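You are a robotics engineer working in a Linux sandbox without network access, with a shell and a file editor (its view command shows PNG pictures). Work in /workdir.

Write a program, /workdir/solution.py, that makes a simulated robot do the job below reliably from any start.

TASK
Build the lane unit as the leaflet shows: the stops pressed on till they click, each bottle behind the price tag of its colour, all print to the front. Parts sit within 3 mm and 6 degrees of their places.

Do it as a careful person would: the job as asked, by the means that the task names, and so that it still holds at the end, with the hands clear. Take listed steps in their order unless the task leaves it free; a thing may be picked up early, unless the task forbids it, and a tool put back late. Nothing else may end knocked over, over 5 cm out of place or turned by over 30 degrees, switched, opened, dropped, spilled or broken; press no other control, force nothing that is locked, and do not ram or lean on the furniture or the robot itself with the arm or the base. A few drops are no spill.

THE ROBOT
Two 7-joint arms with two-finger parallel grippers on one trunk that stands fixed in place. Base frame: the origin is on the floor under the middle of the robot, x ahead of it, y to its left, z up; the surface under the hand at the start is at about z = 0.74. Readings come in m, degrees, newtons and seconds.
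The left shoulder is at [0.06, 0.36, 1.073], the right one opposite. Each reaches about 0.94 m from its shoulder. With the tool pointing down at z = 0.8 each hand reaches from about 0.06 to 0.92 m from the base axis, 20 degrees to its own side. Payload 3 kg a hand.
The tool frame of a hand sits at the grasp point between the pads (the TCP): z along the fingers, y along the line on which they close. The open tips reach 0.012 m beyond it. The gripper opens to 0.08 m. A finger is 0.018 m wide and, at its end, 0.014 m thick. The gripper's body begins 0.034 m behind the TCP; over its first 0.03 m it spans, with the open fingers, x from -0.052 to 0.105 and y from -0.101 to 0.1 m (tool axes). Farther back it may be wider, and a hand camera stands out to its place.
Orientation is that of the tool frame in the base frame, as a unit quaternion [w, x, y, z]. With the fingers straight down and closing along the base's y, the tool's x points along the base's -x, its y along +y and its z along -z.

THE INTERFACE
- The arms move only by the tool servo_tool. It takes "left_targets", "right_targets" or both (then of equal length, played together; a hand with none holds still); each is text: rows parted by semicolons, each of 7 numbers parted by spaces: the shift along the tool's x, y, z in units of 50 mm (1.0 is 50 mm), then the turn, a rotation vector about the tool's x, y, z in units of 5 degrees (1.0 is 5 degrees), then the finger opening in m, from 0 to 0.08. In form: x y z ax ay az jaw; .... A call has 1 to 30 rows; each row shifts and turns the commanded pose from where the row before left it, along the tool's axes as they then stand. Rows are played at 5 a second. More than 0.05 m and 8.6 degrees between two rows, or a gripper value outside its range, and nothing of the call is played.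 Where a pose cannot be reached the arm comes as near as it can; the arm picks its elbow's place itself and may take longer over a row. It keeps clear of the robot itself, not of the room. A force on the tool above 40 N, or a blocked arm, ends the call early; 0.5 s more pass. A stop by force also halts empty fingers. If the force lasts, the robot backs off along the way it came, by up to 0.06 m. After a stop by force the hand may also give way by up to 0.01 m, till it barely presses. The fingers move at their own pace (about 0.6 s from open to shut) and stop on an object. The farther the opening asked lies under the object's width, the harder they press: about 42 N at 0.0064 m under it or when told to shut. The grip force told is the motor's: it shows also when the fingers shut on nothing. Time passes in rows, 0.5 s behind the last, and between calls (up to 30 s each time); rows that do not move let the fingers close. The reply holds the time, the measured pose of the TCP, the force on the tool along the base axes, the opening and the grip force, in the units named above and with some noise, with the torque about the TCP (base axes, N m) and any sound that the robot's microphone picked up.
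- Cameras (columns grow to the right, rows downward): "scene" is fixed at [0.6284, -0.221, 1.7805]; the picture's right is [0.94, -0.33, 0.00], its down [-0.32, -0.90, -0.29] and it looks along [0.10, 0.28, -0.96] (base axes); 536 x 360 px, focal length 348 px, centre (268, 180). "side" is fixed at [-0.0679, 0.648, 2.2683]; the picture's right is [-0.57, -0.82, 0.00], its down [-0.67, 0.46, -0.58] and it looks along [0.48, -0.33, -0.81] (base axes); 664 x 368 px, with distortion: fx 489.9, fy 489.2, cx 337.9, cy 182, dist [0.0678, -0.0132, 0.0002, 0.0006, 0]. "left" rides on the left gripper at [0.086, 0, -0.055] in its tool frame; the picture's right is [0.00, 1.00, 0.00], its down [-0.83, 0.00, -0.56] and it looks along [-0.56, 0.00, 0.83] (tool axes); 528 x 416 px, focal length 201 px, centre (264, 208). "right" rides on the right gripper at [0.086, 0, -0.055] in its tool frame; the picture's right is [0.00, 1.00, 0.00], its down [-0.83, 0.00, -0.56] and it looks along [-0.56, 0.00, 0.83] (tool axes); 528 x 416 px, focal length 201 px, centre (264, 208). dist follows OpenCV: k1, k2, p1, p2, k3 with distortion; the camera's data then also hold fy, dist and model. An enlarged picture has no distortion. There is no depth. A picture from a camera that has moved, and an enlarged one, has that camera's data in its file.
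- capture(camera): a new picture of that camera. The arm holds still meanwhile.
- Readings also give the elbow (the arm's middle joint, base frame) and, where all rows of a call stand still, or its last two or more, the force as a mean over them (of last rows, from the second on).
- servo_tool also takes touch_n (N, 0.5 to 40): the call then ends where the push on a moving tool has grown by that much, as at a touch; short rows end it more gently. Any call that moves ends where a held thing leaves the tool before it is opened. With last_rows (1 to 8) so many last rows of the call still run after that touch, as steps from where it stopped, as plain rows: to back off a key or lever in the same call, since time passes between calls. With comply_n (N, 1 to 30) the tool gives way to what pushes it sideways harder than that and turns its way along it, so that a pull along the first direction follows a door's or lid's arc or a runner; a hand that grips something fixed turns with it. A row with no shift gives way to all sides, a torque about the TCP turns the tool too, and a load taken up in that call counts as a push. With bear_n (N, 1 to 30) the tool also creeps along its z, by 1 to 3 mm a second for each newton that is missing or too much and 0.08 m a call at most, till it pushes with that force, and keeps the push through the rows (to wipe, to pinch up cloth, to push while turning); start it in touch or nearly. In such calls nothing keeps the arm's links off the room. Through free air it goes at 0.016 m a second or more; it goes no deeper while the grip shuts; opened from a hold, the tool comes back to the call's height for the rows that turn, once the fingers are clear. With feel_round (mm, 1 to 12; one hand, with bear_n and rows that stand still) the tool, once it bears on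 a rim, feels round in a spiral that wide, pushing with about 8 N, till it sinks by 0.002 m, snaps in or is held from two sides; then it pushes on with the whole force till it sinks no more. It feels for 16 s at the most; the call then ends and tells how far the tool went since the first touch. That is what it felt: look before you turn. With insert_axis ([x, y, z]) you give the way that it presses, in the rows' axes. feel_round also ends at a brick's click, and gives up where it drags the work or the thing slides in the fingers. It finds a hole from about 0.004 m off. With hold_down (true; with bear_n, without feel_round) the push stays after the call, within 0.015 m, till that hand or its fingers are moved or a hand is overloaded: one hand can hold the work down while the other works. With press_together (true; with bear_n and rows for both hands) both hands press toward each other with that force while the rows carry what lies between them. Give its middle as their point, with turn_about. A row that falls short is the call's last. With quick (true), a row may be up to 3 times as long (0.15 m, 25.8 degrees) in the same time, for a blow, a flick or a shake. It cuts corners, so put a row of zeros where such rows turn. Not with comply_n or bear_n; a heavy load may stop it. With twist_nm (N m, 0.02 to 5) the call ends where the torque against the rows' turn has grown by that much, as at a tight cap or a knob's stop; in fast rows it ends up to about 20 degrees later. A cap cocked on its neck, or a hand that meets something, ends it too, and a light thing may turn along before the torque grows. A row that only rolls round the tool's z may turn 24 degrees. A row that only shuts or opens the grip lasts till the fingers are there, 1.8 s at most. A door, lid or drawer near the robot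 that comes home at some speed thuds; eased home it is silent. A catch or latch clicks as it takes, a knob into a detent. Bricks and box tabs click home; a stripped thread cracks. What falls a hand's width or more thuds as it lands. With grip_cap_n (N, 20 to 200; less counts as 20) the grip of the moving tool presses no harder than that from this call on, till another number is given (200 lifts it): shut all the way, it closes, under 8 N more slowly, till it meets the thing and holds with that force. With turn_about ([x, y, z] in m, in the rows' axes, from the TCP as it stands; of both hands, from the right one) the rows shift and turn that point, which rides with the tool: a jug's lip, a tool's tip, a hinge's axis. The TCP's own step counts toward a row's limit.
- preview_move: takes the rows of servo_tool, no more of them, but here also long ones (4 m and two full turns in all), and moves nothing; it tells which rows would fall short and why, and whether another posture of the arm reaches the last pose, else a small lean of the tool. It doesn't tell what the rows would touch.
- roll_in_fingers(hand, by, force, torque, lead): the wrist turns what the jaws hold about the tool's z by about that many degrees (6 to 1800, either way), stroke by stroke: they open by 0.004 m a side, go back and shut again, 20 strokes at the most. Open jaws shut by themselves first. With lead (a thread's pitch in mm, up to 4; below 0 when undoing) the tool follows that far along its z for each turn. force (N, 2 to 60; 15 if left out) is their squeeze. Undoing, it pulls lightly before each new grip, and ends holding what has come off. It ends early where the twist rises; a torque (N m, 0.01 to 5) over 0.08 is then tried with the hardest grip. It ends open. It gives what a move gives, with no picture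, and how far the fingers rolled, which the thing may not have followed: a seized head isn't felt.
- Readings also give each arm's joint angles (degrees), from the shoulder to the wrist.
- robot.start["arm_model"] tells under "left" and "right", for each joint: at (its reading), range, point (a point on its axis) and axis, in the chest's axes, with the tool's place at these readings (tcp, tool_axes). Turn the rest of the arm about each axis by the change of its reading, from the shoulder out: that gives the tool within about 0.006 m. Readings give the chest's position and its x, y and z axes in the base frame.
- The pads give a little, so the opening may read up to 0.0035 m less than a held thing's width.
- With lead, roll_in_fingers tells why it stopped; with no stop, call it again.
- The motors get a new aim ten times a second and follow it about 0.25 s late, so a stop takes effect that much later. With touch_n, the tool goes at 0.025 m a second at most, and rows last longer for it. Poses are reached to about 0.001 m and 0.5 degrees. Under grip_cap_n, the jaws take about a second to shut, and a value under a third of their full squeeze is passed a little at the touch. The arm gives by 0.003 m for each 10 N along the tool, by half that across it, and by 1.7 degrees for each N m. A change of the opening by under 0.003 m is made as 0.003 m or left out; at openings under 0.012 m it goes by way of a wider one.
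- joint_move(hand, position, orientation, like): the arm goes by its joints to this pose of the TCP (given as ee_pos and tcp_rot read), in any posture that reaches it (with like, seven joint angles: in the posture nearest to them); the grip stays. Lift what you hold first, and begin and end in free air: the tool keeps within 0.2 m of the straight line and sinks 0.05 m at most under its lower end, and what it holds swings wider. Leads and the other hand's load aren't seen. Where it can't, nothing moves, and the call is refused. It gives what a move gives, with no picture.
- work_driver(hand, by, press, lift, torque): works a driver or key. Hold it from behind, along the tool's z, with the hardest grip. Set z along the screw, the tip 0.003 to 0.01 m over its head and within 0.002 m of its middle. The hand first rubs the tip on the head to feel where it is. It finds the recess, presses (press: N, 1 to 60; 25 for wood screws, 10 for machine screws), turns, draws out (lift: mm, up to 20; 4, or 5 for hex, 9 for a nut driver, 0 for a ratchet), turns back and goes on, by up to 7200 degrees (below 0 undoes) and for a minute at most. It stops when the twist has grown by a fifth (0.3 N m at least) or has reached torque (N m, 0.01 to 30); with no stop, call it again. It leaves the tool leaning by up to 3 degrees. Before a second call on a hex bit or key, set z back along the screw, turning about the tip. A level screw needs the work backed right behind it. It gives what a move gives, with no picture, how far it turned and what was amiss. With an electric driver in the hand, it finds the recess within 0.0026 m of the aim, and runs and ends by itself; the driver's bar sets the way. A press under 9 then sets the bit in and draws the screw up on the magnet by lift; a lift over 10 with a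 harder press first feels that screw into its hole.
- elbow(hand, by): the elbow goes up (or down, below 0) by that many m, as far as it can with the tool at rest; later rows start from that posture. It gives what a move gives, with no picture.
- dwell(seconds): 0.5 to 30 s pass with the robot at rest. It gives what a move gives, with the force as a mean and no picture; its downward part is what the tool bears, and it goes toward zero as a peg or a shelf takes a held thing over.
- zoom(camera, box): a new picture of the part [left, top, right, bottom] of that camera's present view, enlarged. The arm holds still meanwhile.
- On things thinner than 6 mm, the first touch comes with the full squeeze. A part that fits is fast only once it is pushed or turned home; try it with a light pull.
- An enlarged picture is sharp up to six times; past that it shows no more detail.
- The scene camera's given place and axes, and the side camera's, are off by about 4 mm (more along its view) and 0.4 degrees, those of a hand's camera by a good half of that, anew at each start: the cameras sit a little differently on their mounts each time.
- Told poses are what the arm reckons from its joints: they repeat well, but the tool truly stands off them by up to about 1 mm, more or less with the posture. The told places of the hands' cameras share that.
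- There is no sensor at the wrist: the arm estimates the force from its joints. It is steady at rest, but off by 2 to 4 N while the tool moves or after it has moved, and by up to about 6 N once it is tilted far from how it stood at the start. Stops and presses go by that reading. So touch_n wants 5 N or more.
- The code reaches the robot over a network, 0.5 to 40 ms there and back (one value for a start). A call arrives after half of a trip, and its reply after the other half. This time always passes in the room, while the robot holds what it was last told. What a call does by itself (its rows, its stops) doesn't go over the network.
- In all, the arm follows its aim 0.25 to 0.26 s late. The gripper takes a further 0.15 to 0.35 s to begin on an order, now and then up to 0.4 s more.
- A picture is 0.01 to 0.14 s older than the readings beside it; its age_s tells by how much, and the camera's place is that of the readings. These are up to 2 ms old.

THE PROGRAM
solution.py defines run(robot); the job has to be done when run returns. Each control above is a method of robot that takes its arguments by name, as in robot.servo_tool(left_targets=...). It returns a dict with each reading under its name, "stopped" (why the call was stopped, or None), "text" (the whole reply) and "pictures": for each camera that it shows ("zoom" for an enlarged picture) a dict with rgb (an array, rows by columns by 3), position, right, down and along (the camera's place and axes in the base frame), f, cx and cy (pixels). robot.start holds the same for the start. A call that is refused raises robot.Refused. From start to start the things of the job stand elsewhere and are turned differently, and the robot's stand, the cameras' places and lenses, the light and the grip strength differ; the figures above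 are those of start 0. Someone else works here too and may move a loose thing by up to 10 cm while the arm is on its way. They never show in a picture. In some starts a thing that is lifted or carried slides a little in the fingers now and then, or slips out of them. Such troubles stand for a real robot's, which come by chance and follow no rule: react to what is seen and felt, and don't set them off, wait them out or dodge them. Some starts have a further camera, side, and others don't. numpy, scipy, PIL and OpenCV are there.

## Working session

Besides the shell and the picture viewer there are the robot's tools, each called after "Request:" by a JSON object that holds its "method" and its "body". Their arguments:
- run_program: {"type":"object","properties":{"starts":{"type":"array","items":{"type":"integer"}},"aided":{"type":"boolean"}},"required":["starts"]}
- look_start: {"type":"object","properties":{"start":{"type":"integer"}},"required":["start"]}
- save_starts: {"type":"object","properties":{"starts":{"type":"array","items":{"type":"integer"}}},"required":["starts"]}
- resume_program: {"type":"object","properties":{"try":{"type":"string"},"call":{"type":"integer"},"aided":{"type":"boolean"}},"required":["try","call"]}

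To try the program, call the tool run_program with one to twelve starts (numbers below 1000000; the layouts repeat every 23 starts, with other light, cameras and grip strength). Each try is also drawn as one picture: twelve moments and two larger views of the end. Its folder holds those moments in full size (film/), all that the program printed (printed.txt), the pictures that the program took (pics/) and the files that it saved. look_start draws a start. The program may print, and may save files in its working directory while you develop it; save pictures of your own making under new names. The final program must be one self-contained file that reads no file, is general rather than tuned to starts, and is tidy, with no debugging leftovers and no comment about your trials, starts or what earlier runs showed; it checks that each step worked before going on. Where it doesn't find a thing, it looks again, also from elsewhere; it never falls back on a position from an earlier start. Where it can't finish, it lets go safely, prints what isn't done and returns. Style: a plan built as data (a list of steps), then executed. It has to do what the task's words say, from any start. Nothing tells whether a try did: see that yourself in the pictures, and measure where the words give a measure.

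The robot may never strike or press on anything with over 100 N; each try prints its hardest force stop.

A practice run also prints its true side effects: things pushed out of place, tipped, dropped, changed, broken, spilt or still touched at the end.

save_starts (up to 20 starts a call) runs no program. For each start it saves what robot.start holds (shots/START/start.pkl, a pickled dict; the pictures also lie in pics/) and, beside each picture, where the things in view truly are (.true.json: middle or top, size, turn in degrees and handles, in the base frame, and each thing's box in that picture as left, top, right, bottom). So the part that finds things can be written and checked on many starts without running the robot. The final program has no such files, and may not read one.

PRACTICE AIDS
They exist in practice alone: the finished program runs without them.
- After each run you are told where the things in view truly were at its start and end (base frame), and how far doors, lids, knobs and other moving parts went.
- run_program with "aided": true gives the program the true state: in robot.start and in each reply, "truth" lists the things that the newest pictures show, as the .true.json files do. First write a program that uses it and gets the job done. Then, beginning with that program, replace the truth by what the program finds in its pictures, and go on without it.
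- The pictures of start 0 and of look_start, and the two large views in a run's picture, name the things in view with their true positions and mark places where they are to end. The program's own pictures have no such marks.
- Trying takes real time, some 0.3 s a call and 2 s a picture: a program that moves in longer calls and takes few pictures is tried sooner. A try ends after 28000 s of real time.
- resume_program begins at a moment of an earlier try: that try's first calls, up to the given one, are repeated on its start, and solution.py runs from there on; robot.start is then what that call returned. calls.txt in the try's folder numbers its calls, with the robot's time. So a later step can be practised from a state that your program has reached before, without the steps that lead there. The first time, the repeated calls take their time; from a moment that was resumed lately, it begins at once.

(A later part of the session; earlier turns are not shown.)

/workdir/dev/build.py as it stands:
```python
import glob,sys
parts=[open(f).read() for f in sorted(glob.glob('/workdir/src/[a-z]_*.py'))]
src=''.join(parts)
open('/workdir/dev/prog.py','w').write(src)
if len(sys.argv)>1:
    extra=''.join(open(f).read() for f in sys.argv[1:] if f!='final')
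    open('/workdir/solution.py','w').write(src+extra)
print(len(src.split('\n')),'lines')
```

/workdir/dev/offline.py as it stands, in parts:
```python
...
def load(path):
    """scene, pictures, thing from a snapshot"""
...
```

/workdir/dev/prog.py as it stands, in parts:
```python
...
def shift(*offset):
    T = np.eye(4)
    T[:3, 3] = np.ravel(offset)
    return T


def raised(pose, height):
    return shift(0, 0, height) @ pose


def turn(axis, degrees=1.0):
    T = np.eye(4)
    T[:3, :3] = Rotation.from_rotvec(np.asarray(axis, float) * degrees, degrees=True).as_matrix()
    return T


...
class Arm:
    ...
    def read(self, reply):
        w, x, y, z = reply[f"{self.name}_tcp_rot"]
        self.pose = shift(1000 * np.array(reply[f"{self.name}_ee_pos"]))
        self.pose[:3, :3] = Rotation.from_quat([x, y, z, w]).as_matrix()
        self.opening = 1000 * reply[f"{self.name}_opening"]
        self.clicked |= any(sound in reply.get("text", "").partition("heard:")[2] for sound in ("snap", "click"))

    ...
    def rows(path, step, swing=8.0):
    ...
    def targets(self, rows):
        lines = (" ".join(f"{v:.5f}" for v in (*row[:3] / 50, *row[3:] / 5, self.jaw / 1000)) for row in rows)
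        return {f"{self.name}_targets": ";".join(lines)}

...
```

Request:
{"method": "run_program", "body": {"starts": [7,8,9,10,11,13,15,16,17,18,19,20], "aided": true}}

```text
start 7: the program ran to its end; ended at 454 s after 392 calls; force stops 0; side effects: none; picture: runs/018_start7/film.png
truly, at the start (base frame, m): lane divider middle [0.665, 0.387, 0.77], turned -90.0 degrees; lane divider middle [0.665, 0.342, 0.77], turned -90.0 degrees; lane divider middle [0.665, 0.297, 0.77], turned -90.0 degrees; lane divider middle [0.665, 0.252, 0.77], turned -90.0 degrees; front fence middle [0.802, 0.33, 0.764], turned -90.0 degrees; back board middle [0.868, 0.33, 0.821], turned -90.0 degrees; price tag middle [0.745, -0.31, 0.763], turned -90.0 degrees; small shampoo bottle middle [0.859, -0.247, 0.791], turned -114.0 degrees; price tag middle [0.745, -0.16, 0.763], turned -90.0 degrees; small conditioner bottle middle [0.909, -0.341, 0.791], turned -132.0 degrees; price tag middle [0.745, -0.235, 0.763], turned -90.0 degrees; small conditioner bottle middle [0.903, -0.114, 0.791], turned -51.0 degrees; lane stop middle [0.623, -0.168, 0.77], turned -103.0 degrees; lane stop middle [0.656, -0.238, 0.77], turned -122.0 degrees; lane stop middle [0.63, -0.317, 0.755], turned 35.0 degrees; lane unit base middle [0.765, 0.05, 0.755], turned -90.0 degrees
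truly, at the end (base frame, m): lane divider middle [0.778, 0.078, 0.778], turned -90.0 degrees; lane divider middle [0.778, 0.134, 0.778], turned -90.0 degrees; lane divider middle [0.778, 0.022, 0.778], turned -90.0 degrees; lane divider middle [0.778, -0.034, 0.778], turned -90.0 degrees; front fence middle [0.802, 0.33, 0.764], turned -90.0 degrees; back board middle [0.868, 0.33, 0.821], turned -90.0 degrees; price tag middle [0.698, 0.105, 0.771], turned -90.0 degrees; small shampoo bottle middle [0.859, -0.247, 0.791], turned -114.0 degrees; price tag middle [0.697, 0.049, 0.771], turned -90.0 degrees; small conditioner bottle middle [0.909, -0.341, 0.791], turned -132.0 degrees; price tag middle [0.698, -0.007, 0.771], turned -90.0 degrees; small conditioner bottle middle [0.903, -0.114, 0.791], turned -51.0 degrees; lane stop middle [0.773, -0.006, 0.784], turned -90.0 degrees; lane stop middle [0.773, 0.05, 0.784], turned -90.0 degrees; lane stop middle [0.773, 0.106, 0.784], turned -90.0 degrees
front fence: the left hand has no clear way
front fence: the left hand has no clear way
front fence: the left hand has no clear way
front fence: the left hand has no clear way
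front fence: the left hand has no clear way
front fence: the left hand has no clear way
front fence: the left hand has no clear way
front fence: the left hand has no clear way
Not done: front fence, green bottle, yellow bottle, orange bottle, back board.

start 8: the program ran to its end; ended at 731 s after 567 calls; force stops 0; side effects: none; picture: runs/018_start8/film.png
truly, at the start (base frame, m): lane divider middle [0.665, 0.337, 0.77], turned -90.0 degrees; lane divider middle [0.665, 0.292, 0.77], turned -90.0 degrees; lane divider middle [0.665, 0.247, 0.77], turned -90.0 degrees; lane divider middle [0.665, 0.202, 0.77], turned -90.0 degrees; front fence middle [0.802, 0.28, 0.764], turned -90.0 degrees; back board middle [0.868, 0.28, 0.821], turned -90.0 degrees; price tag middle [0.745, -0.36, 0.763], turned -90.0 degrees; small shampoo bottle middle [0.818, -0.306, 0.791], turned -54.0 degrees; price tag middle [0.745, -0.21, 0.763], turned -90.0 degrees; small conditioner bottle middle [0.879, -0.325, 0.791], turned 43.0 degrees; price tag middle [0.745, -0.285, 0.763], turned -90.0 degrees; small conditioner bottle middle [0.848, -0.182, 0.791], turned -66.0 degrees; lane stop middle [0.656, -0.165, 0.77], turned -47.0 degrees; lane stop middle [0.592, -0.217, 0.77], turned -104.0 degrees; lane stop middle [0.664, -0.334, 0.77], turned -33.0 degrees; lane unit base middle [0.765, 0.0, 0.755], turned -90.0 degrees
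truly, at the end (base frame, m): lane divider middle [0.776, 0.083, 0.778], turned -89.0 degrees; lane divider middle [0.776, 0.028, 0.778], turned -89.0 degrees; lane divider middle [0.777, -0.028, 0.778], turned -89.0 degrees; lane divider middle [0.778, -0.085, 0.778], turned -89.0 degrees; front fence middle [0.722, -0.002, 0.772], turned -89.0 degrees; back board middle [0.868, 0.28, 0.821], turned -90.0 degrees; price tag middle [0.696, 0.055, 0.771], turned -90.0 degrees; small shampoo bottle middle [0.742, 0.056, 0.805], turned -90.0 degrees; price tag middle [0.696, -0.002, 0.771], turned -89.0 degrees; small conditioner bottle middle [0.929, -0.376, 0.753], turned 45.0 degrees; price tag middle [0.697, -0.057, 0.771], turned -89.0 degrees; small conditioner bottle middle [0.743, -0.057, 0.805], turned -90.0 degrees; lane stop middle [0.773, -0.057, 0.784], turned -90.0 degrees; lane stop middle [0.772, -0.001, 0.784], turned -90.0 degrees; lane stop middle [0.772, 0.055, 0.784], turned -90.0 degrees
yellow bottle: the part slipped out of the fingers
yellow bottle: no grasp suits the part
yellow bottle: no grasp suits the part
yellow bottle: no grasp suits the part
yellow bottle: no grasp suits the part
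yellow bottle: no grasp suits the part
yellow bottle: no grasp suits the part
yellow bottle: no grasp suits the part
Not done: yellow bottle, back board.

start 9: the program ran to its end; ended at 652 s after 434 calls; force stops 0; side effects: lu stop1 on the floor; picture: runs/018_start9/film.png
truly, at the start (base frame, m): lane divider middle [0.665, 0.287, 0.77], turned -90.0 degrees; lane divider middle [0.665, 0.242, 0.77], turned -90.0 degrees; lane divider middle [0.665, 0.197, 0.77], turned -90.0 degrees; lane divider middle [0.665, 0.152, 0.77], turned -90.0 degrees; front fence middle [0.802, 0.23, 0.764], turned -90.0 degrees; back board middle [0.868, 0.23, 0.821], turned -90.0 degrees; price tag middle [0.745, -0.41, 0.763], turned -90.0 degrees; small shampoo bottle middle [0.896, -0.322, 0.791], turned -41.0 degrees; price tag middle [0.745, -0.26, 0.763], turned -90.0 degrees; small conditioner bottle middle [0.96, -0.357, 0.791], turned -94.0 degrees; price tag middle [0.745, -0.335, 0.763], turned -90.0 degrees; small conditioner bottle middle [0.849, -0.233, 0.791], turned -76.0 degrees; lane stop middle [0.609, -0.207, 0.77], turned -95.0 degrees; lane stop middle [0.67, -0.313, 0.755], turned -123.0 degrees; lane stop middle [0.588, -0.433, 0.77], turned -79.0 degrees; lane unit base middle [0.765, -0.05, 0.755], turned -90.0 degrees
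truly, at the end (base frame, m): lane divider middle [0.665, 0.287, 0.77], turned -90.0 degrees; lane divider middle [0.665, 0.242, 0.77], turned -90.0 degrees; lane divider middle [0.665, 0.197, 0.77], turned -90.0 degrees; lane divider middle [0.665, 0.152, 0.77], turned -90.0 degrees; front fence middle [0.802, 0.23, 0.764], turned -90.0 degrees; back board middle [0.868, 0.23, 0.821], turned -90.0 degrees; price tag middle [0.745, -0.41, 0.763], turned -90.0 degrees; small shampoo bottle middle [0.896, -0.322, 0.791], turned -41.0 degrees; price tag middle [0.745, -0.26, 0.763], turned -90.0 degrees; small conditioner bottle middle [0.96, -0.357, 0.791], turned -94.0 degrees; price tag middle [0.745, -0.335, 0.763], turned -90.0 degrees; small conditioner bottle middle [0.849, -0.233, 0.791], turned -76.0 degrees; lane stop middle [0.774, 0.006, 0.784], turned -90.0 degrees; lane stop middle [0.407, -0.337, 0.016], turned -95.0 degrees; lane stop middle [0.774, -0.106, 0.784], turned -90.0 degrees
middle stop: the part slipped out of the fingers
middle stop: the part is nowhere to be seen
middle stop: no grasp suits the part
middle stop: the part is nowhere to be seen
middle stop: the part is nowhere to be seen
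middle stop: the part is nowhere to be seen
middle stop: the part is nowhere to be seen
middle stop: the part is nowhere to be seen
Not done: middle stop, left divider, middle left divider, middle right divider, right divider, green tag, yellow tag, orange tag, front fence, green bottle, yellow bottle, orange bottle, back board.

start 10: the program ran to its end; ended at 306 s after 232 calls; force stops 0; side effects: none; picture: runs/018_start10/film.png
truly, at the start (base frame, m): lane divider middle [0.665, 0.388, 0.77], turned -90.0 degrees; lane divider middle [0.665, 0.343, 0.77], turned -90.0 degrees; lane divider middle [0.665, 0.297, 0.77], turned -90.0 degrees; lane divider middle [0.665, 0.252, 0.77], turned -90.0 degrees; front fence middle [0.802, 0.33, 0.764], turned -90.0 degrees; back board middle [0.868, 0.33, 0.821], turned -90.0 degrees; price tag middle [0.745, -0.31, 0.763], turned -90.0 degrees; small shampoo bottle middle [0.818, -0.265, 0.791], turned -45.0 degrees; price tag middle [0.745, -0.16, 0.763], turned -90.0 degrees; small conditioner bottle middle [0.905, -0.341, 0.791], turned 142.0 degrees; price tag middle [0.745, -0.235, 0.763], turned -90.0 degrees; small conditioner bottle middle [0.817, -0.117, 0.791], turned 11.0 degrees; lane stop middle [0.605, -0.038, 0.77], turned -42.0 degrees; lane stop middle [0.659, -0.116, 0.77], turned -115.0 degrees; lane stop middle [0.599, -0.193, 0.77], turned -51.0 degrees; lane unit base middle [0.765, 0.05, 0.755], turned -90.0 degrees
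truly, at the end (base frame, m): lane divider middle [0.665, 0.388, 0.77], turned -90.0 degrees; lane divider middle [0.665, 0.343, 0.77], turned -90.0 degrees; lane divider middle [0.665, 0.297, 0.77], turned -90.0 degrees; lane divider middle [0.665, 0.252, 0.77], turned -90.0 degrees; front fence middle [0.802, 0.33, 0.764], turned -90.0 degrees; back board middle [0.868, 0.33, 0.821], turned -90.0 degrees; price tag middle [0.745, -0.31, 0.763], turned -90.0 degrees; small shampoo bottle middle [0.818, -0.265, 0.791], turned -45.0 degrees; price tag middle [0.745, -0.16, 0.763], turned -90.0 degrees; small conditioner bottle middle [0.905, -0.341, 0.791], turned 142.0 degrees; price tag middle [0.745, -0.235, 0.763], turned -90.0 degrees; small conditioner bottle middle [0.817, -0.117, 0.791], turned 11.0 degrees; lane stop middle [0.773, -0.008, 0.784], turned -90.0 degrees; lane stop middle [0.774, 0.048, 0.784], turned -90.0 degrees; lane stop middle [0.619, -0.2, 0.77], turned -70.0 degrees
left stop: the part slipped out of the fingers
left stop: the right hand has no clear way
left stop: the right hand has no clear way
left stop: the right hand has no clear way
left stop: the right hand has no clear way
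left stop: the right hand has no clear way
left stop: the left hand has no clear way
left stop: the right hand has no clear way
Not done: left stop, left divider, middle left divider, middle right divider, right divider, green tag, yellow tag, orange tag, front fence, green bottle, yellow bottle, orange bottle, back board.

start 11: the program ran to its end; ended at 759 s after 589 calls; force stops 0; side effects: none; picture: runs/018_start11/film.png
truly, at the start (base frame, m): lane divider middle [0.665, 0.388, 0.77], turned -90.0 degrees; lane divider middle [0.665, 0.343, 0.77], turned -90.0 degrees; lane divider middle [0.665, 0.297, 0.77], turned -90.0 degrees; lane divider middle [0.665, 0.252, 0.77], turned -90.0 degrees; front fence middle [0.802, 0.33, 0.764], turned -90.0 degrees; back board middle [0.868, 0.33, 0.821], turned -90.0 degrees; price tag middle [0.745, -0.31, 0.763], turned -90.0 degrees; small shampoo bottle middle [0.812, -0.234, 0.791], turned -53.0 degrees; price tag middle [0.745, -0.16, 0.763], turned -90.0 degrees; small conditioner bottle middle [0.834, -0.31, 0.791], turned -171.0 degrees; price tag middle [0.745, -0.235, 0.763], turned -90.0 degrees; small conditioner bottle middle [0.859, -0.12, 0.791], turned -98.0 degrees; lane stop middle [0.693, -0.174, 0.77], turned -71.0 degrees; lane stop middle [0.681, -0.294, 0.77], turned -97.0 degrees; lane stop middle [0.607, -0.219, 0.755], turned -172.0 degrees; lane unit base middle [0.765, 0.05, 0.755], turned -90.0 degrees
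truly, at the end (base frame, m): lane divider middle [0.779, 0.131, 0.778], turned -90.0 degrees; lane divider middle [0.778, 0.075, 0.778], turned -90.0 degrees; lane divider middle [0.778, 0.02, 0.778], turned -90.0 degrees; lane divider middle [0.778, -0.036, 0.778], turned -90.0 degrees; front fence middle [0.724, 0.048, 0.772], turned -90.0 degrees; back board middle [0.832, 0.048, 0.829], turned -90.0 degrees; price tag middle [0.698, 0.104, 0.771], turned -90.0 degrees; small shampoo bottle middle [0.745, 0.103, 0.805], turned -91.0 degrees; price tag middle [0.698, 0.048, 0.771], turned -90.0 degrees; small conditioner bottle middle [0.745, 0.047, 0.805], turned -90.0 degrees; price tag middle [0.698, -0.008, 0.771], turned -90.0 degrees; small conditioner bottle middle [0.745, -0.008, 0.805], turned -91.0 degrees; lane stop middle [0.773, -0.008, 0.784], turned -90.0 degrees; lane stop middle [0.773, 0.048, 0.784], turned -91.0 degrees; lane stop middle [0.774, 0.104, 0.784], turned -90.0 degrees
back board: the part does not sit in its place
back board: the part does not sit in its place
The lane unit is built.

start 13: the program ran to its end; ended at 722 s after 627 calls; force stops 0; side effects: lu bottle orange is still touched; picture: runs/018_start13/film.png
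truly, at the start (base frame, m): lane divider middle [0.665, 0.388, 0.77], turned -90.0 degrees; lane divider middle [0.665, 0.343, 0.77], turned -90.0 degrees; lane divider middle [0.665, 0.297, 0.77], turned -90.0 degrees; lane divider middle [0.665, 0.252, 0.77], turned -90.0 degrees; front fence middle [0.802, 0.33, 0.764], turned -90.0 degrees; back board middle [0.868, 0.33, 0.821], turned -90.0 degrees; price tag middle [0.745, -0.31, 0.763], turned -90.0 degrees; small shampoo bottle middle [0.935, -0.203, 0.791], turned -65.0 degrees; price tag middle [0.745, -0.16, 0.763], turned -90.0 degrees; small conditioner bottle middle [0.808, -0.306, 0.791], turned -132.0 degrees; price tag middle [0.745, -0.235, 0.763], turned -90.0 degrees; small conditioner bottle middle [0.832, -0.106, 0.791], turned -115.0 degrees; lane stop middle [0.603, -0.082, 0.755], turned -43.0 degrees; lane stop middle [0.629, -0.211, 0.77], turned -100.0 degrees; lane stop middle [0.634, -0.313, 0.755], turned -170.0 degrees; lane unit base middle [0.765, 0.05, 0.755], turned -90.0 degrees
truly, at the end (base frame, m): lane divider middle [0.777, 0.078, 0.778], turned -91.0 degrees; lane divider middle [0.778, 0.134, 0.778], turned -90.0 degrees; lane divider middle [0.778, 0.022, 0.778], turned -90.0 degrees; lane divider middle [0.778, -0.032, 0.778], turned -90.0 degrees; front fence middle [0.723, 0.05, 0.772], turned -90.0 degrees; back board middle [0.868, 0.33, 0.821], turned -90.0 degrees; price tag middle [0.698, 0.106, 0.771], turned -90.0 degrees; small shampoo bottle middle [0.935, -0.203, 0.791], turned -65.0 degrees; price tag middle [0.698, 0.05, 0.771], turned -91.0 degrees; small conditioner bottle middle [0.808, -0.306, 0.791], turned -132.0 degrees; price tag middle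 [0.697, -0.005, 0.771], turned -90.0 degrees; small conditioner bottle middle [0.533, -0.42, 1.03], turned 176.0 degrees; lane stop middle [0.773, 0.05, 0.784], turned -89.0 degrees; lane stop middle [0.773, -0.006, 0.784], turned -91.0 degrees; lane stop middle [0.773, 0.106, 0.784], turned -90.0 degrees
left stop: the part slipped out of the fingers
yellow tag: the right hand has no clear way
yellow tag: the right hand has no clear way
front fence: the part slipped out of the fingers
orange bottle: the part slipped out of the fingers
orange bottle: the right hand has no clear way
orange bottle: the right hand has no clear way
orange bottle: the right hand has no clear way
orange bottle: the right hand has no clear way
orange bottle: the right hand has no clear way
orange bottle: the right hand has no clear way
orange bottle: the right hand has no clear way
the right hand has no clear way
Not done: green bottle, yellow bottle, orange bottle, back board.

start 15: the program ran to its end; ended at 797 s after 624 calls; force stops 0; side effects: none; picture: runs/018_start15/film.png
truly, at the start (base frame, m): lane divider middle [0.665, 0.337, 0.77], turned -90.0 degrees; lane divider middle [0.665, 0.292, 0.77], turned -90.0 degrees; lane divider middle [0.665, 0.247, 0.77], turned -90.0 degrees; lane divider middle [0.665, 0.202, 0.77], turned -90.0 degrees; front fence middle [0.802, 0.28, 0.764], turned -90.0 degrees; back board middle [0.868, 0.28, 0.821], turned -90.0 degrees; price tag middle [0.745, -0.36, 0.763], turned -90.0 degrees; small shampoo bottle middle [0.931, -0.266, 0.791], turned -69.0 degrees; price tag middle [0.745, -0.21, 0.763], turned -90.0 degrees; small conditioner bottle middle [0.955, -0.354, 0.791], turned -52.0 degrees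; price tag middle [0.745, -0.285, 0.763], turned -90.0 degrees; small conditioner bottle middle [0.814, -0.226, 0.791], turned -85.0 degrees; lane stop middle [0.616, -0.161, 0.77], turned -94.0 degrees; lane stop middle [0.679, -0.225, 0.77], turned -63.0 degrees; lane stop middle [0.598, -0.241, 0.755], turned -148.0 degrees; lane unit base middle [0.765, 0.0, 0.755], turned -90.0 degrees
truly, at the end (base frame, m): lane divider middle [0.778, 0.083, 0.778], turned -90.0 degrees; lane divider middle [0.778, 0.028, 0.778], turned -90.0 degrees; lane divider middle [0.778, -0.028, 0.778], turned -90.0 degrees; lane divider middle [0.778, -0.084, 0.778], turned -90.0 degrees; front fence middle [0.724, -0.001, 0.772], turned -90.0 degrees; back board middle [0.832, -0.001, 0.829], turned -90.0 degrees; price tag middle [0.698, 0.055, 0.771], turned -90.0 degrees; small shampoo bottle middle [0.744, 0.055, 0.805], turned -90.0 degrees; price tag middle [0.698, -0.001, 0.771], turned -90.0 degrees; small conditioner bottle middle [0.744, 0.001, 0.805], turned -90.0 degrees; price tag middle [0.698, -0.056, 0.771], turned -90.0 degrees; small conditioner bottle middle [0.745, -0.056, 0.805], turned -90.0 degrees; lane stop middle [0.774, 0.0, 0.784], turned -91.0 degrees; lane stop middle [0.774, -0.056, 0.784], turned -91.0 degrees; lane stop middle [0.773, 0.056, 0.784], turned -90.0 degrees
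back board: the part does not sit in its place
The lane unit is built.

start 16: the program ran to its end; ended at 785 s after 572 calls; force stops 0; side effects: lu tag orange is still touched; picture: runs/018_start16/film.png
truly, at the start (base frame, m): lane divider middle [0.665, 0.388, 0.77], turned -90.0 degrees; lane divider middle [0.665, 0.343, 0.77], turned -90.0 degrees; lane divider middle [0.665, 0.297, 0.77], turned -90.0 degrees; lane divider middle [0.665, 0.252, 0.77], turned -90.0 degrees; front fence middle [0.802, 0.33, 0.764], turned -90.0 degrees; back board middle [0.868, 0.33, 0.821], turned -90.0 degrees; price tag middle [0.745, -0.31, 0.763], turned -90.0 degrees; small shampoo bottle middle [0.84, -0.218, 0.791], turned -110.0 degrees; price tag middle [0.745, -0.16, 0.763], turned -90.0 degrees; small conditioner bottle middle [0.865, -0.285, 0.791], turned -114.0 degrees; price tag middle [0.745, -0.235, 0.763], turned -90.0 degrees; small conditioner bottle middle [0.83, -0.093, 0.791], turned -82.0 degrees; lane stop middle [0.651, -0.119, 0.755], turned -69.0 degrees; lane stop middle [0.608, -0.19, 0.77], turned -93.0 degrees; lane stop middle [0.646, -0.336, 0.755], turned 118.0 degrees; lane unit base middle [0.765, 0.05, 0.755], turned -90.0 degrees
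truly, at the end (base frame, m): lane divider middle [0.777, 0.022, 0.778], turned -90.0 degrees; lane divider middle [0.777, -0.035, 0.778], turned -90.0 degrees; lane divider middle [0.778, 0.133, 0.778], turned -90.0 degrees; lane divider middle [0.778, 0.077, 0.778], turned -90.0 degrees; front fence middle [0.802, 0.33, 0.764], turned -90.0 degrees; back board middle [0.868, 0.33, 0.821], turned -90.0 degrees; price tag middle [0.698, 0.106, 0.771], turned -90.0 degrees; small shampoo bottle middle [0.84, -0.218, 0.791], turned -110.0 degrees; price tag middle [0.698, 0.05, 0.771], turned -90.0 degrees; small conditioner bottle middle [0.865, -0.285, 0.791], turned -114.0 degrees; price tag middle [0.498, -0.42, 1.042], turned -90.0 degrees; small conditioner bottle middle [0.83, -0.093, 0.791], turned -82.0 degrees; lane stop middle [0.773, 0.105, 0.784], turned -90.0 degrees; lane stop middle [0.772, -0.007, 0.784], turned -90.0 degrees; lane stop middle [0.773, 0.049, 0.784], turned -90.0 degrees
left divider: the part slipped out of the fingers
middle left divider: no grasp suits the part
right divider: the fingers do not get hold of the part
left divider: the fingers do not get hold of the part
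right divider: the fingers do not get hold of the part
right divider: the part does not go into its place
orange tag: the part slipped out of the fingers
orange tag: the part slipped out of the fingers
orange tag: no grasp suits the part
orange tag: no grasp suits the part
orange tag: no grasp suits the part
orange tag: no grasp suits the part
orange tag: no grasp suits the part
orange tag: no grasp suits the part
Not done: orange tag, front fence, green bottle, yellow bottle, orange bottle, back board.

start 17: the program ran to its end; ended at 734 s after 557 calls; force stops 0; side effects: none; picture: runs/018_start17/film.png
truly, at the start (base frame, m): lane divider middle [0.665, 0.437, 0.77], turned -90.0 degrees; lane divider middle [0.665, 0.392, 0.77], turned -90.0 degrees; lane divider middle [0.665, 0.347, 0.77], turned -90.0 degrees; lane divider middle [0.665, 0.302, 0.77], turned -90.0 degrees; front fence middle [0.802, 0.38, 0.764], turned -90.0 degrees; back board middle [0.868, 0.38, 0.821], turned -90.0 degrees; price tag middle [0.745, -0.26, 0.763], turned -90.0 degrees; small shampoo bottle middle [0.923, -0.149, 0.791], turned -60.0 degrees; price tag middle [0.745, -0.11, 0.763], turned -90.0 degrees; small conditioner bottle middle [0.848, -0.307, 0.791], turned -78.0 degrees; price tag middle [0.745, -0.185, 0.763], turned -90.0 degrees; small conditioner bottle middle [0.816, -0.134, 0.791], turned 18.0 degrees; lane stop middle [0.587, 0.008, 0.77], turned -107.0 degrees; lane stop middle [0.679, -0.07, 0.77], turned -126.0 degrees; lane stop middle [0.619, -0.206, 0.77], turned -91.0 degrees; lane unit base middle [0.765, 0.1, 0.755], turned -90.0 degrees
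truly, at the end (base frame, m): lane divider middle [0.777, 0.016, 0.778], turned -90.0 degrees; lane divider middle [0.777, 0.128, 0.778], turned -90.0 degrees; lane divider middle [0.778, 0.186, 0.778], turned -90.0 degrees; lane divider middle [0.777, 0.072, 0.778], turned -91.0 degrees; front fence middle [0.723, 0.1, 0.772], turned -90.0 degrees; back board middle [0.868, 0.38, 0.821], turned -90.0 degrees; price tag middle [0.697, 0.157, 0.771], turned -90.0 degrees; small shampoo bottle middle [0.956, -0.207, 0.759], turned -155.0 degrees; price tag middle [0.697, 0.1, 0.771], turned -91.0 degrees; small conditioner bottle middle [0.743, 0.1, 0.805], turned -91.0 degrees; price tag middle [0.697, 0.045, 0.771], turned -90.0 degrees; small conditioner bottle middle [0.743, 0.043, 0.805], turned -93.0 degrees; lane stop middle [0.773, 0.156, 0.784], turned -90.0 degrees; lane stop middle [0.772, 0.044, 0.784], turned -90.0 degrees; lane stop middle [0.772, 0.1, 0.784], turned -91.0 degrees
green tag: the part slipped out of the fingers
front fence: the left hand has no clear way
green bottle: the part slipped out of the fingers
green bottle: no grasp suits the part
green bottle: no grasp suits the part
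green bottle: no grasp suits the part
green bottle: no grasp suits the part
green bottle: no grasp suits the part
green bottle: no grasp suits the part
green bottle: no grasp suits the part
Not done: green bottle, back board.

start 18: the program ran to its end; ended at 774 s after 609 calls; force stops 0; side effects: none; picture: runs/018_start18/film.png
truly, at the start (base frame, m): lane divider middle [0.665, 0.437, 0.77], turned -90.0 degrees; lane divider middle [0.665, 0.392, 0.77], turned -90.0 degrees; lane divider middle [0.665, 0.347, 0.77], turned -90.0 degrees; lane divider middle [0.665, 0.302, 0.77], turned -90.0 degrees; front fence middle [0.802, 0.38, 0.764], turned -90.0 degrees; back board middle [0.868, 0.38, 0.821], turned -90.0 degrees; price tag middle [0.745, -0.26, 0.763], turned -90.0 degrees; small shampoo bottle middle [0.812, -0.171, 0.791], turned -80.0 degrees; price tag middle [0.745, -0.11, 0.763], turned -90.0 degrees; small conditioner bottle middle [0.838, -0.291, 0.791], turned 5.0 degrees; price tag middle [0.745, -0.185, 0.763], turned -90.0 degrees; small conditioner bottle middle [0.828, -0.081, 0.791], turned -95.0 degrees; lane stop middle [0.684, -0.06, 0.77], turned -78.0 degrees; lane stop middle [0.694, -0.197, 0.77], turned -93.0 degrees; lane stop middle [0.616, -0.264, 0.755], turned -70.0 degrees; lane unit base middle [0.765, 0.1, 0.755], turned -90.0 degrees
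truly, at the end (base frame, m): lane divider middle [0.778, 0.016, 0.778], turned -90.0 degrees; lane divider middle [0.778, 0.128, 0.778], turned -90.0 degrees; lane divider middle [0.778, 0.184, 0.778], turned -90.0 degrees; lane divider middle [0.778, 0.072, 0.778], turned -90.0 degrees; front fence middle [0.724, 0.1, 0.772], turned -90.0 degrees; back board middle [0.832, 0.1, 0.829], turned -90.0 degrees; price tag middle [0.698, 0.156, 0.771], turned -90.0 degrees; small shampoo bottle middle [0.745, 0.156, 0.805], turned -90.0 degrees; price tag middle [0.698, 0.099, 0.771], turned -90.0 degrees; small conditioner bottle middle [0.746, 0.1, 0.805], turned 89.0 degrees; price tag middle [0.698, 0.043, 0.771], turned -90.0 degrees; small conditioner bottle middle [0.743, 0.044, 0.805], turned -91.0 degrees; lane stop middle [0.774, 0.156, 0.784], turned -90.0 degrees; lane stop middle [0.774, 0.044, 0.784], turned -90.0 degrees; lane stop middle [0.774, 0.1, 0.784], turned -91.0 degrees
yellow bottle: the right hand has no clear way
yellow bottle: the right hand has no clear way
back board: the part does not sit in its place
The lane unit is built.

start 19: the program ran to its end; ended at 1004 s after 817 calls; force stops 0; side effects: none; picture: runs/018_start19/film.png
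truly, at the start (base frame, m): lane divider middle [0.665, 0.437, 0.77], turned -90.0 degrees; lane divider middle [0.665, 0.392, 0.77], turned -90.0 degrees; lane divider middle [0.665, 0.347, 0.77], turned -90.0 degrees; lane divider middle [0.665, 0.302, 0.77], turned -90.0 degrees; front fence middle [0.802, 0.38, 0.764], turned -90.0 degrees; back board middle [0.868, 0.38, 0.821], turned -90.0 degrees; price tag middle [0.745, -0.26, 0.763], turned -90.0 degrees; small shampoo bottle middle [0.951, -0.171, 0.791], turned -96.0 degrees; price tag middle [0.745, -0.11, 0.763], turned -90.0 degrees; small conditioner bottle middle [0.828, -0.304, 0.791], turned -148.0 degrees; price tag middle [0.745, -0.185, 0.763], turned -90.0 degrees; small conditioner bottle middle [0.886, -0.137, 0.791], turned -66.0 degrees; lane stop middle [0.601, -0.009, 0.77], turned -74.0 degrees; lane stop middle [0.663, -0.157, 0.77], turned -104.0 degrees; lane stop middle [0.618, -0.28, 0.755], turned -35.0 degrees; lane unit base middle [0.765, 0.1, 0.755], turned -90.0 degrees
truly, at the end (base frame, m): lane divider middle [0.777, 0.016, 0.778], turned -89.0 degrees; lane divider middle [0.775, 0.128, 0.778], turned -89.0 degrees; lane divider middle [0.774, 0.184, 0.778], turned -89.0 degrees; lane divider middle [0.776, 0.072, 0.778], turned -89.0 degrees; front fence middle [0.721, 0.1, 0.772], turned -89.0 degrees; back board middle [0.868, 0.38, 0.821], turned -90.0 degrees; price tag middle [0.694, 0.155, 0.771], turned -89.0 degrees; small shampoo bottle middle [0.742, 0.156, 0.805], turned -90.0 degrees; price tag middle [0.695, 0.099, 0.771], turned -89.0 degrees; small conditioner bottle middle [0.62, -0.319, 0.791], turned 150.0 degrees; price tag middle [0.696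, 0.043, 0.771], turned -89.0 degrees; small conditioner bottle middle [0.741, 0.045, 0.805], turned -87.0 degrees; lane stop middle [0.77, 0.156, 0.784], turned -88.0 degrees; lane stop middle [0.771, 0.044, 0.784], turned -89.0 degrees; lane stop middle [0.771, 0.1, 0.784], turned -89.0 degrees
yellow tag: the right hand has no clear way
yellow tag: the right hand has no clear way
front fence: the left hand has no clear way
orange bottle: the part does not go into its place
orange bottle: the part does not go into its place
yellow bottle: the right hand has no clear way
yellow bottle: the right hand has no clear way
green bottle: the right hand has no clear way
green bottle: the right hand has no clear way
yellow bottle: the right hand has no clear way
yellow bottle: the right hand has no clear way
yellow bottle: the right hand has no clear way
yellow bottle: the right hand has no clear way
yellow bottle: the right hand has no clear way
yellow bottle: the right hand has no clear way
Not done: yellow bottle, back board.

start 20: the program ran to its end; ended at 373 s after 231 calls; force stops 0; side effects: none; picture: runs/018_start20/film.png
truly, at the start (base frame, m): lane divider middle [0.665, 0.437, 0.77], turned -90.0 degrees; lane divider middle [0.665, 0.392, 0.77], turned -90.0 degrees; lane divider middle [0.665, 0.347, 0.77], turned -90.0 degrees; lane divider middle [0.665, 0.302, 0.77], turned -90.0 degrees; front fence middle [0.802, 0.38, 0.764], turned -90.0 degrees; back board middle [0.868, 0.38, 0.821], turned -90.0 degrees; price tag middle [0.745, -0.26, 0.763], turned -90.0 degrees; small shampoo bottle middle [0.806, -0.191, 0.791], turned -82.0 degrees; price tag middle [0.745, -0.11, 0.763], turned -90.0 degrees; small conditioner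 bottle middle [0.849, -0.291, 0.791], turned -48.0 degrees; price tag middle [0.745, -0.185, 0.763], turned -90.0 degrees; small conditioner bottle middle [0.809, -0.111, 0.791], turned -90.0 degrees; lane stop middle [0.616, 0.016, 0.755], turned -124.0 degrees; lane stop middle [0.649, -0.166, 0.77], turned -116.0 degrees; lane stop middle [0.685, -0.309, 0.77], turned -83.0 degrees; lane unit base middle [0.765, 0.1, 0.755], turned -90.0 degrees
truly, at the end (base frame, m): lane divider middle [0.665, 0.437, 0.77], turned -90.0 degrees; lane divider middle [0.665, 0.392, 0.77], turned -90.0 degrees; lane divider middle [0.665, 0.347, 0.77], turned -90.0 degrees; lane divider middle [0.665, 0.302, 0.77], turned -90.0 degrees; front fence middle [0.802, 0.38, 0.764], turned -90.0 degrees; back board middle [0.868, 0.38, 0.821], turned -90.0 degrees; price tag middle [0.745, -0.26, 0.763], turned -90.0 degrees; small shampoo bottle middle [0.806, -0.191, 0.791], turned -82.0 degrees; price tag middle [0.745, -0.11, 0.763], turned -90.0 degrees; small conditioner bottle middle [0.849, -0.291, 0.791], turned -48.0 degrees; price tag middle [0.745, -0.185, 0.763], turned -90.0 degrees; small conditioner bottle middle [0.809, -0.111, 0.791], turned -90.0 degrees; lane stop middle [0.645, 0.152, 0.747], turned 177.0 degrees; lane stop middle [0.774, 0.156, 0.784], turned -90.0 degrees; lane stop middle [0.774, 0.044, 0.784], turned -90.0 degrees
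middle stop: the part slipped out of the fingers
middle stop: no grasp suits the part
middle stop: no grasp suits the part
middle stop: no grasp suits the part
middle stop: no grasp suits the part
middle stop: no grasp suits the part
middle stop: no grasp suits the part
middle stop: no grasp suits the part
Not done: middle stop, left divider, middle left divider, middle right divider, right divider, green tag, yellow tag, orange tag, front fence, green bottle, yellow bottle, orange bottle, back board.
```

```bash
cd /workdir; for s in 7 10 13 17 18 19; do echo "## $s"; grep -B6 -m1 "no clear way" runs/018_start$s/log.txt | cut -c1-210; done; grep -c "preview refused" runs/018*/log.txt
```

```text
## 7
[314] preview refused left 6 (803.2 461.9 870.0)(97.5 -97.6 45.5)
[316]     r t=421.2 3  (499.6 -419.8 1050.3) F (0.8 -0.7 0.8) op 15.5 
[317] preview refused left 3 (803.2 461.9 870.0)(97.5 -97.6 45.5)
[318] preview refused left 4 (803.2 461.9 870.0)(97.5 -97.6 45.5)
[319] preview refused left 4 (803.2 461.9 870.0)(97.5 -97.6 45.5)
[320] preview refused left 6 (803.2 461.9 870.0)(97.5 -97.6 45.5)
[320] TROUBLE the left hand has no clear way
## 10
[157] preview refused right 4 (761.8 103.6 852.1)(0.7 145.0 -0.1)
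[158] preview refused right 6 (761.8 103.6 852.1)(0.7 145.0 -0.1)
[160]     l t=259.1 12  (499.6 419.7 1050.0) F (-2.1 -0.3 -0.1) op 12.0 
[161] preview refused right 3 (761.8 103.6 852.1)(0.7 145.0 -0.1)
[162] preview refused right 4 (761.8 103.6 852.1)(0.7 145.0 -0.1)
[163] preview refused right 6 (761.8 103.6 852.1)(0.7 145.0 -0.1)
[163] TROUBLE the right hand has no clear way
## 13
[361] preview refused right 6 (697.8 50.1 829.1)(-127.1 127.5 0.1)
[363]     l t=478.8 13  (501.0 420.3 1050.2) F (1.6 -0.4 0.5) op 12.0 
[364] preview refused right 3 (697.8 50.1 829.1)(-127.1 127.5 0.1)
[365] preview refused right 4 (697.8 50.1 829.1)(-127.1 127.5 0.1)
[366] preview refused right 4 (697.8 50.1 829.1)(-127.1 127.5 0.1)
[367] preview refused right 6 (697.8 50.1 829.1)(-127.1 127.5 0.1)
[367] TROUBLE the right hand has no clear way
## 17
[371]     l t=488.6 1  (802.6 301.5 777.8) F (-1.2 0.4 -1.5) op 24.2 
[372]     l t=489.4 1  (800.9 301.3 776.1) F (0.6 -0.2 -1.3) op 24.2 
[373]     l t=490.5 1  (802.1 301.0 776.6) F (0.4 -0.4 -0.9) op 3.9 
[374]     l t=493.0 10 {'touch_n': 18} (801.9 300.7 821.4) F (-0.6 0.5 -2.4) op 3.9 
[374]   felt False part on base (35.7 279.7 50.0)(0.2 0.1 0.5) from (36.2 280.2 5.3)(-0.0 -0.1 0.4)
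[376]     r t=494.5 3  (499.9 -419.7 1049.7) F (-0.2 -1.1 0.8) op 60.1 
[376] TROUBLE the left hand has no clear way
## 18
[454] preview refused right 6 (743.8 99.5 938.7)(-107.2 107.4 33.9)
[456]     l t=591.8 11  (501.0 420.7 1051.0) F (1.5 1.4 -2.4) op 12.2 
[457] preview refused right 3 (743.8 99.5 938.7)(-107.2 107.4 33.9)
[458] preview refused right 4 (743.8 99.5 938.7)(-107.2 107.4 33.9)
[459] preview refused right 4 (743.8 99.5 938.7)(-107.2 107.4 33.9)
[460] preview refused right 6 (743.8 99.5 938.7)(-107.2 107.4 33.9)
[460] TROUBLE the right hand has no clear way
## 19
[327] preview refused right 6 (696.9 99.1 828.6)(-122.7 121.6 10.8)
[329]     l t=435.8 13  (499.9 420.0 1050.0) F (-0.3 -0.5 -1.2) op 11.9 
[330] preview refused right 3 (696.9 99.1 828.6)(-122.7 121.6 10.8)
[331] preview refused right 4 (696.9 99.1 828.6)(-122.7 121.6 10.8)
[332] preview refused right 4 (696.9 99.1 828.6)(-122.7 121.6 10.8)
[333] preview refused right 6 (696.9 99.1 828.6)(-122.7 121.6 10.8)
[333] TROUBLE the right hand has no clear way
runs/018_start10/log.txt:47
runs/018_start11/log.txt:1
runs/018_start13/log.txt:91
runs/018_start15/log.txt:0
runs/018_start16/log.txt:1
runs/018_start17/log.txt:1
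runs/018_start18/log.txt:16
runs/018_start19/log.txt:92
runs/018_start20/log.txt:0
runs/018_start7/log.txt:64
runs/018_start8/log.txt:0
runs/018_start9/log.txt:0
```

```bash
cd /workdir && ls runs/018_start7 | grep -v -E "^(o|s)[0-9]|^state" ; sed -n 308,322p runs/018_start7/calls.txt; W=220 dev/lg 018_start7 296 314; W=220 dev/lg 018_start13 340 361 | grep -v "^\[[0-9]*\] \(register\|sits\)"
```

```text
calls.txt
film
film.png
log.txt
pics
printed.txt
solution.py
308 411.4 s zoom
309 415.2 s preview_move
310 419.6 s servo_tool
311 419.7 s preview_move
312 419.8 s preview_move
313 419.9 s preview_move
314 420.0 s preview_move
315 420.0 s preview_move
316 421.2 s servo_tool
317 421.3 s preview_move
318 421.4 s preview_move
319 421.5 s preview_move
320 421.6 s preview_move
321 423.9 s preview_move
322 424.1 s preview_move
[296]     r t=399.8 8  (698.3 49.7 829.5) F (0.3 -0.2 -0.6) op 6.5 
[297]     r t=401.5 6 {'touch_n': 8} (697.9 48.6 803.1) F (0.3 -1.1 0.4) op 6.5 
[297]   felt False part on base (-66.8 -0.9 31.2)(-0.3 0.1 -0.0) from (-66.2 0.4 57.6)(0.0 -0.2 -0.1)
[300] register True sup 0.62 e 0.59 len 8.9 (764.4 49.2 739.8)(0.1 -0.1 -0.0) ['(1.05 -0.42 -0.46 0.12 -0.07 -0.01)'] TRUTH d(-0.7 -0.9 -0.2) yaw -90.0 tilt 0
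[300] in_hand tag/yellow sup 0.95 e 0.92 len 8.3 slid (0.1 0.1 -0.4)(-0.4 -0.9 -0.6) on base (-66.7 -0.1 32.1)(0.6 0.4 0.4) 
[301]     r t=404.9 1  (697.5 49.4 803.7) F (0.8 -0.8 0.3) op 6.5 
[302]     r t=405.9 2 {'touch_n': 8} (696.9 49.4 796.8) F (1.0 -0.6 0.4) op 6.5 
[302]   felt False part on base (-67.5 0.4 25.4)(0.3 0.1 -0.0) from (-66.9 0.4 32.3)(0.2 0.1 -0.0)
[303]     r t=406.6 1  (697.3 49.4 795.6) F (0.9 -1.0 0.4) op 6.5 
[304]     r t=408.1 4 {'touch_n': 6} (697.7 49.4 785.7) F (-0.1 -0.6 1.0) op 6.5 stopped in row 4 (right hand): TOUCH
[304]   felt True part on base (-66.8 0.4 14.3)(0.3 0.1 -0.0) from (-67.0 0.1 24.2)(-0.2 -0.1 -0.0)
[305]     r t=409.6 1  (697.3 48.6 785.9) F (-0.4 -0.3 0.5) op 15.5 
[306]     r t=411.4 6  (698.0 48.6 855.7) F (-0.3 -0.5 0.0) op 15.5 
[308] register True sup 0.65 e 0.65 len 10.4 (764.1 49.0 740.1)(0.0 -0.0 -0.0) ['(0.43 -0.73 0.37 0.08 -0.06 0.02)'] TRUTH d(-0.9 -1.0 0.1) yaw -90.0 tilt 0
[308] sits tag/yellow True sup 0.85 e 0.83 len 13.6 ->  (-67.4 -0.3 14.1)(0.2 0.6 -0.3) TRUTH d(-0.1 -0.3 0.1) yaw -90.0 tilt 0
[308] ===== front fence 723s
[308] ROUTE fence/pale blue left 61 (0 79 31) w4 lean50 r701 q71 -> lean50 r439 q91 via 2s
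[310]     r t=419.6 19  (502.3 -420.2 1052.1) F (1.3 -0.9 0.7) op 15.5 
[311] preview refused left 3 (803.2 461.9 870.0)(97.5 -97.6 45.5)
[312] preview refused left 4 (803.2 461.9 870.0)(97.5 -97.6 45.5)
[313] preview refused left 4 (803.2 461.9 870.0)(97.5 -97.6 45.5)
[314] preview refused left 6 (803.2 461.9 870.0)(97.5 -97.6 45.5)
[340]     r t=450.2 4 {'touch_n': 6} (696.1 106.0 782.6) F (-2.2 -2.1 -2.5) op 43.9 stopped in row 4 (right hand): TOUCH
[340]   felt True part on base (-67.4 56.3 13.7)(0.2 -0.0 -0.1) from (-67.0 55.8 25.8)(0.2 -0.0 -0.1)
[341]     r t=451.7 1  (696.6 105.3 782.6) F (-2.4 -2.2 -2.5) op 52.0 
[342]     r t=453.4 6  (697.1 106.1 852.3) F (-1.8 -2.4 -2.4) op 52.0 
[344] ===== yellow tag 748s
[344] ROUTE tag/yellow right 6 (0 0 32) w7 lean0 r632 q-73 -> lean0 r675 q-57 final 1s
[346]     r t=459.9 21  (502.1 -419.6 1053.4) F (-0.9 -0.8 -0.7) op 52.0 
[348]     l t=461.4 5  (594.1 236.0 967.8) F (-0.5 0.2 2.3) op 12.0 
[350]     r t=466.0 18  (746.2 -159.0 869.5) F (-1.4 -0.4 -2.1) op 27.0 
[351] check bottle/orange sup 0.70 e 0.71 len 6.2 moved (1.1 3.0 0.0)(-0.0 0.0 -1.7) TRUTH d(2.1 1.9 0.0) yaw -115.0 tilt 0
[351] check bottle/yellow sup 0.00 e 0.00 len 0.0 moved (0.0 0.0 -0.0)(-0.0 0.0 0.0) TRUTH d(1.3 1.5 -0.0) yaw -132.0 tilt 0
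[351] check bottle/green sup 0.91 e 0.84 len 3.4 moved (4.0 -0.6 -0.0)(-0.0 -0.0 -0.4) TRUTH d(3.1 0.2 -0.0) yaw -65.0 tilt 0
[351] check tag/yellow sup 0.76 e 0.85 len 5.4 moved (0.2 0.5 0.0)(0.0 0.0 0.1) TRUTH d(0.6 1.0 -0.0) yaw -90.0 tilt 0
[352]     r t=468.0 4  (745.4 -160.1 822.8) F (-1.3 -2.4 -4.0) op 27.0 
[353]     r t=470.3 9 {'touch_n': 7} (745.0 -158.2 777.8) F (-1.5 -2.1 -1.2) op 27.0 
[354]     r t=471.0 1  (745.2 -159.8 777.7) F (-2.1 -1.7 -1.8) op 27.0 
[355]     r t=471.7 1  (746.0 -158.8 777.9) F (-2.2 -2.2 -1.8) op 27.0 
[356]     r t=472.9 1  (746.0 -158.8 777.9) F (-2.4 -2.2 -1.8) op 6.2 
[357]     r t=475.4 10 {'touch_n': 18} (745.9 -159.4 823.3) F (-0.7 -1.1 -1.6) op 6.2 
[357]   felt False part on base (-18.3 -209.3 51.4)(0.1 0.1 0.2) from (-18.4 -209.0 6.1)(-0.0 -0.0 0.1)
[358] preview refused right 3 (697.8 50.1 829.1)(-127.1 127.5 0.1)
[359] preview refused right 4 (697.8 50.1 829.1)(-127.1 127.5 0.1)
[360] preview refused right 4 (697.8 50.1 829.1)(-127.1 127.5 0.1)
[361] preview refused right 6 (697.8 50.1 829.1)(-127.1 127.5 0.1)
```

```bash
cd /workdir && python3 - <<'E'
import pickle
s=pickle.load(open('shots/7/start.pkl','rb'))
import pprint
for a in ('left','right'):
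    m=s['arm_model'][a]; print(a, m)
print(s['chest position'],s['chest axes'], s['left_joint angles'])
E
ls dev; grep -rh "fall short" runs/*/printed.txt runs/*/log.txt | cut -c1-400 | sort | uniq | head -8
```

```text
left {'at': [11.68, 8.18, 6.41, 113.04, -1.07, 58.78, 18.54], 'range': [[-164.0, 164.0], [-99.0, 99.0], [-164.0, 164.0], [6.0, 174.0], [-164.0, 164.0], [-33.0, 179.0], [-209.0, 119.0]], 'point': [[0.06, 0.36, 0.0], [0.06, 0.36, 0.0], [0.104, 0.3509, 0.3128], [0.1816, 0.3255, 0.3011], [0.534, 0.2086, 0.173], [0.534, 0.2086, 0.173], [0.6176, 0.1806, 0.0661]], 'axis': [[0.0, 0.0, -1.0], [0.2025, 0.9793, 0.0], [-0.1393, 0.0288, -0.9898], [0.3094, 0.9508, -0.0159], [-0.8111, 0.2726, 0.5174], [0.3187, 0.9479, 0.0002], [-0.001, 0.0002, 1.0]], 'slides': [False, False, False, False, False, False, False], 'tcp': [0.6177, 0.1806, -0.0339], 'tool_axes': [[-1.0, 0.0007, -0.001], [0.0007, 1.0, -0.0002], [0.001, -0.0002, -1.0]]}
right {'at': [5.48, -5.66, 4.34, 133.33, 0.55, 52.32, 9.52], 'range': [[-164.0, 164.0], [-99.0, 99.0], [-164.0, 164.0], [6.0, 174.0], [-164.0, 164.0], [-33.0, 179.0], [-209.0, 119.0]], 'point': [[0.06, -0.36, 0.0], [0.06, -0.36, 0.0], [0.029, -0.363, 0.3145], [0.1099, -0.3489, 0.3226], [0.4592, -0.2899, 0.1531], [0.4592, -0.2899, 0.1531], [0.546, -0.2754, 0.0461]], 'axis': [[0.0, 0.0, 1.0], [-0.0955, 0.9954, 0.0], [-0.0982, -0.0094, 0.9951], [-0.1702, 0.9854, -0.0075], [0.7806, 0.1302, -0.6113], [-0.1644, 0.9864, 0.0002], [0.0, 0.0002, -1.0]], 'slides': [False, False, False, False, False, False, False], 'tcp': [0.546, -0.2754, -0.0539], 'tool_axes': [[-1.0, 0.001, 0.0], [0.001, 1.0, 0.0002], [0.0, 0.0002, -1.0]]}
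[0.0001, 0.0, 1.073] [[1.0, -0.0004, 0.0], [0.0004, 1.0, 0.0], [0.0, 0.0, 1.0]] [11.7, 8.2, 6.4, 113.0, -1.1, 58.8, 18.5]
base.py
build.py
hooks.py
lg
mont.py
offline.py
pfit.py
plan_test.py
prog.py
resume.py
sum
tools.py
1 ['left hand would fall short: row 1 (row 1: the arm would meet the other arm; short by 0.011 m and 0.0 degrees; no clear posture reaches the last pose from here; it does with the tool turned by [-9.0, 11.0, -3.0] degrees about the base axes)']
3 ['left hand would fall short: row 1 (row 1: the arm would meet the other arm; short by 0.011 m and 0.0 degrees; another posture of the arm reaches the last pose)']
PV 1 0.2s ['stopped', 'text', 'pictures'] left hand would fall short: row 1 (row 1: the arm would meet the other arm; short by 0.128 m and 0.0 degrees; no clear posture reaches the last pose from here)
PV 1 0.3s ['stopped', 'text', 'pictures'] left hand would fall short: row 1 (row 1: joint 7 at its end (1 is at the shoulder); short by 0.008 m and 8.0 degrees; another posture of the arm reaches the last pose)
PV 1 0.3s ['stopped', 'text', 'pictures'] left hand would fall short: row 1 (row 1: joint 7 at its end (1 is at the shoulder); short by 0.013 m and 9.0 degrees; another posture of the arm reaches the last pose)
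PV 2 0.3s ['stopped', 'text', 'pictures'] left hand would fall short: row 2 (row 2: the arm is stretched; short by 0.102 m and 0.0 degrees; no clear posture reaches the last pose from here)
{'stopped': None, 'text': 'left hand would fall short: row 1 (row 1: the arm is stretched; short by 0.056 m and 0.0 degrees; no clear posture reaches the last pose from here)', 'left hand would fall short': 'row 1 (row 1: the arm is stretched; short by 0.056 m and 0.0 degrees; no clear posture reaches the last pose from here)', 'pictures': {}}
```

```bash
cd /workdir && cat > /tmp/probe.py <<'E'

def run(robot):
    np.set_printoptions(suppress=True,linewidth=200,precision=1)
    st=robot.start
    r=robot.dwell(seconds=0.5)
    for h in ('left','right'): print(h,r[h+'_joint angles'],r[h+'_elbow'],r[h+'_ee_pos'])
    cases={'right':[((697.8,50.1,829.1),(-127.1,127.5,0.1))]}
    def mk(name):
        a=Arm.__new__(Arm); a.robot,a.name=robot,name; a.clicked=False; a.read(robot.dwell(seconds=0.5)); a.jaw=0; return a
    a=mk('right'); goal=shift(697.8,50.1,829.1)@turn((-127.1,127.5,0.1))
    def pv():
        a.read(robot.dwell(seconds=0.5))
        print(robot.preview_move(**a.targets(a.rows([a.pose,raised(a.pose,60),raised(goal,60),goal],300,60)))['text'])
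    pv()
    for by in (0.1,0.2):
        r=robot.elbow(hand='right',by=by); print(by,r['right_joint angles'],r['right_elbow'],r['stopped']); pv()
    a.play=None
    r=robot.servo_tool(**a.targets(a.rows([a.pose,raised(a.pose,150)],40))); a.read(r)
    r=robot.joint_move(hand='right',position=r['right_ee_pos'],orientation=r['right_tcp_rot'],like=[5,-5,5,130,0,55,10]); print(r['text']); pv()
E
python3 dev/build.py /tmp/probe.py
```

```text
1827 lines
```

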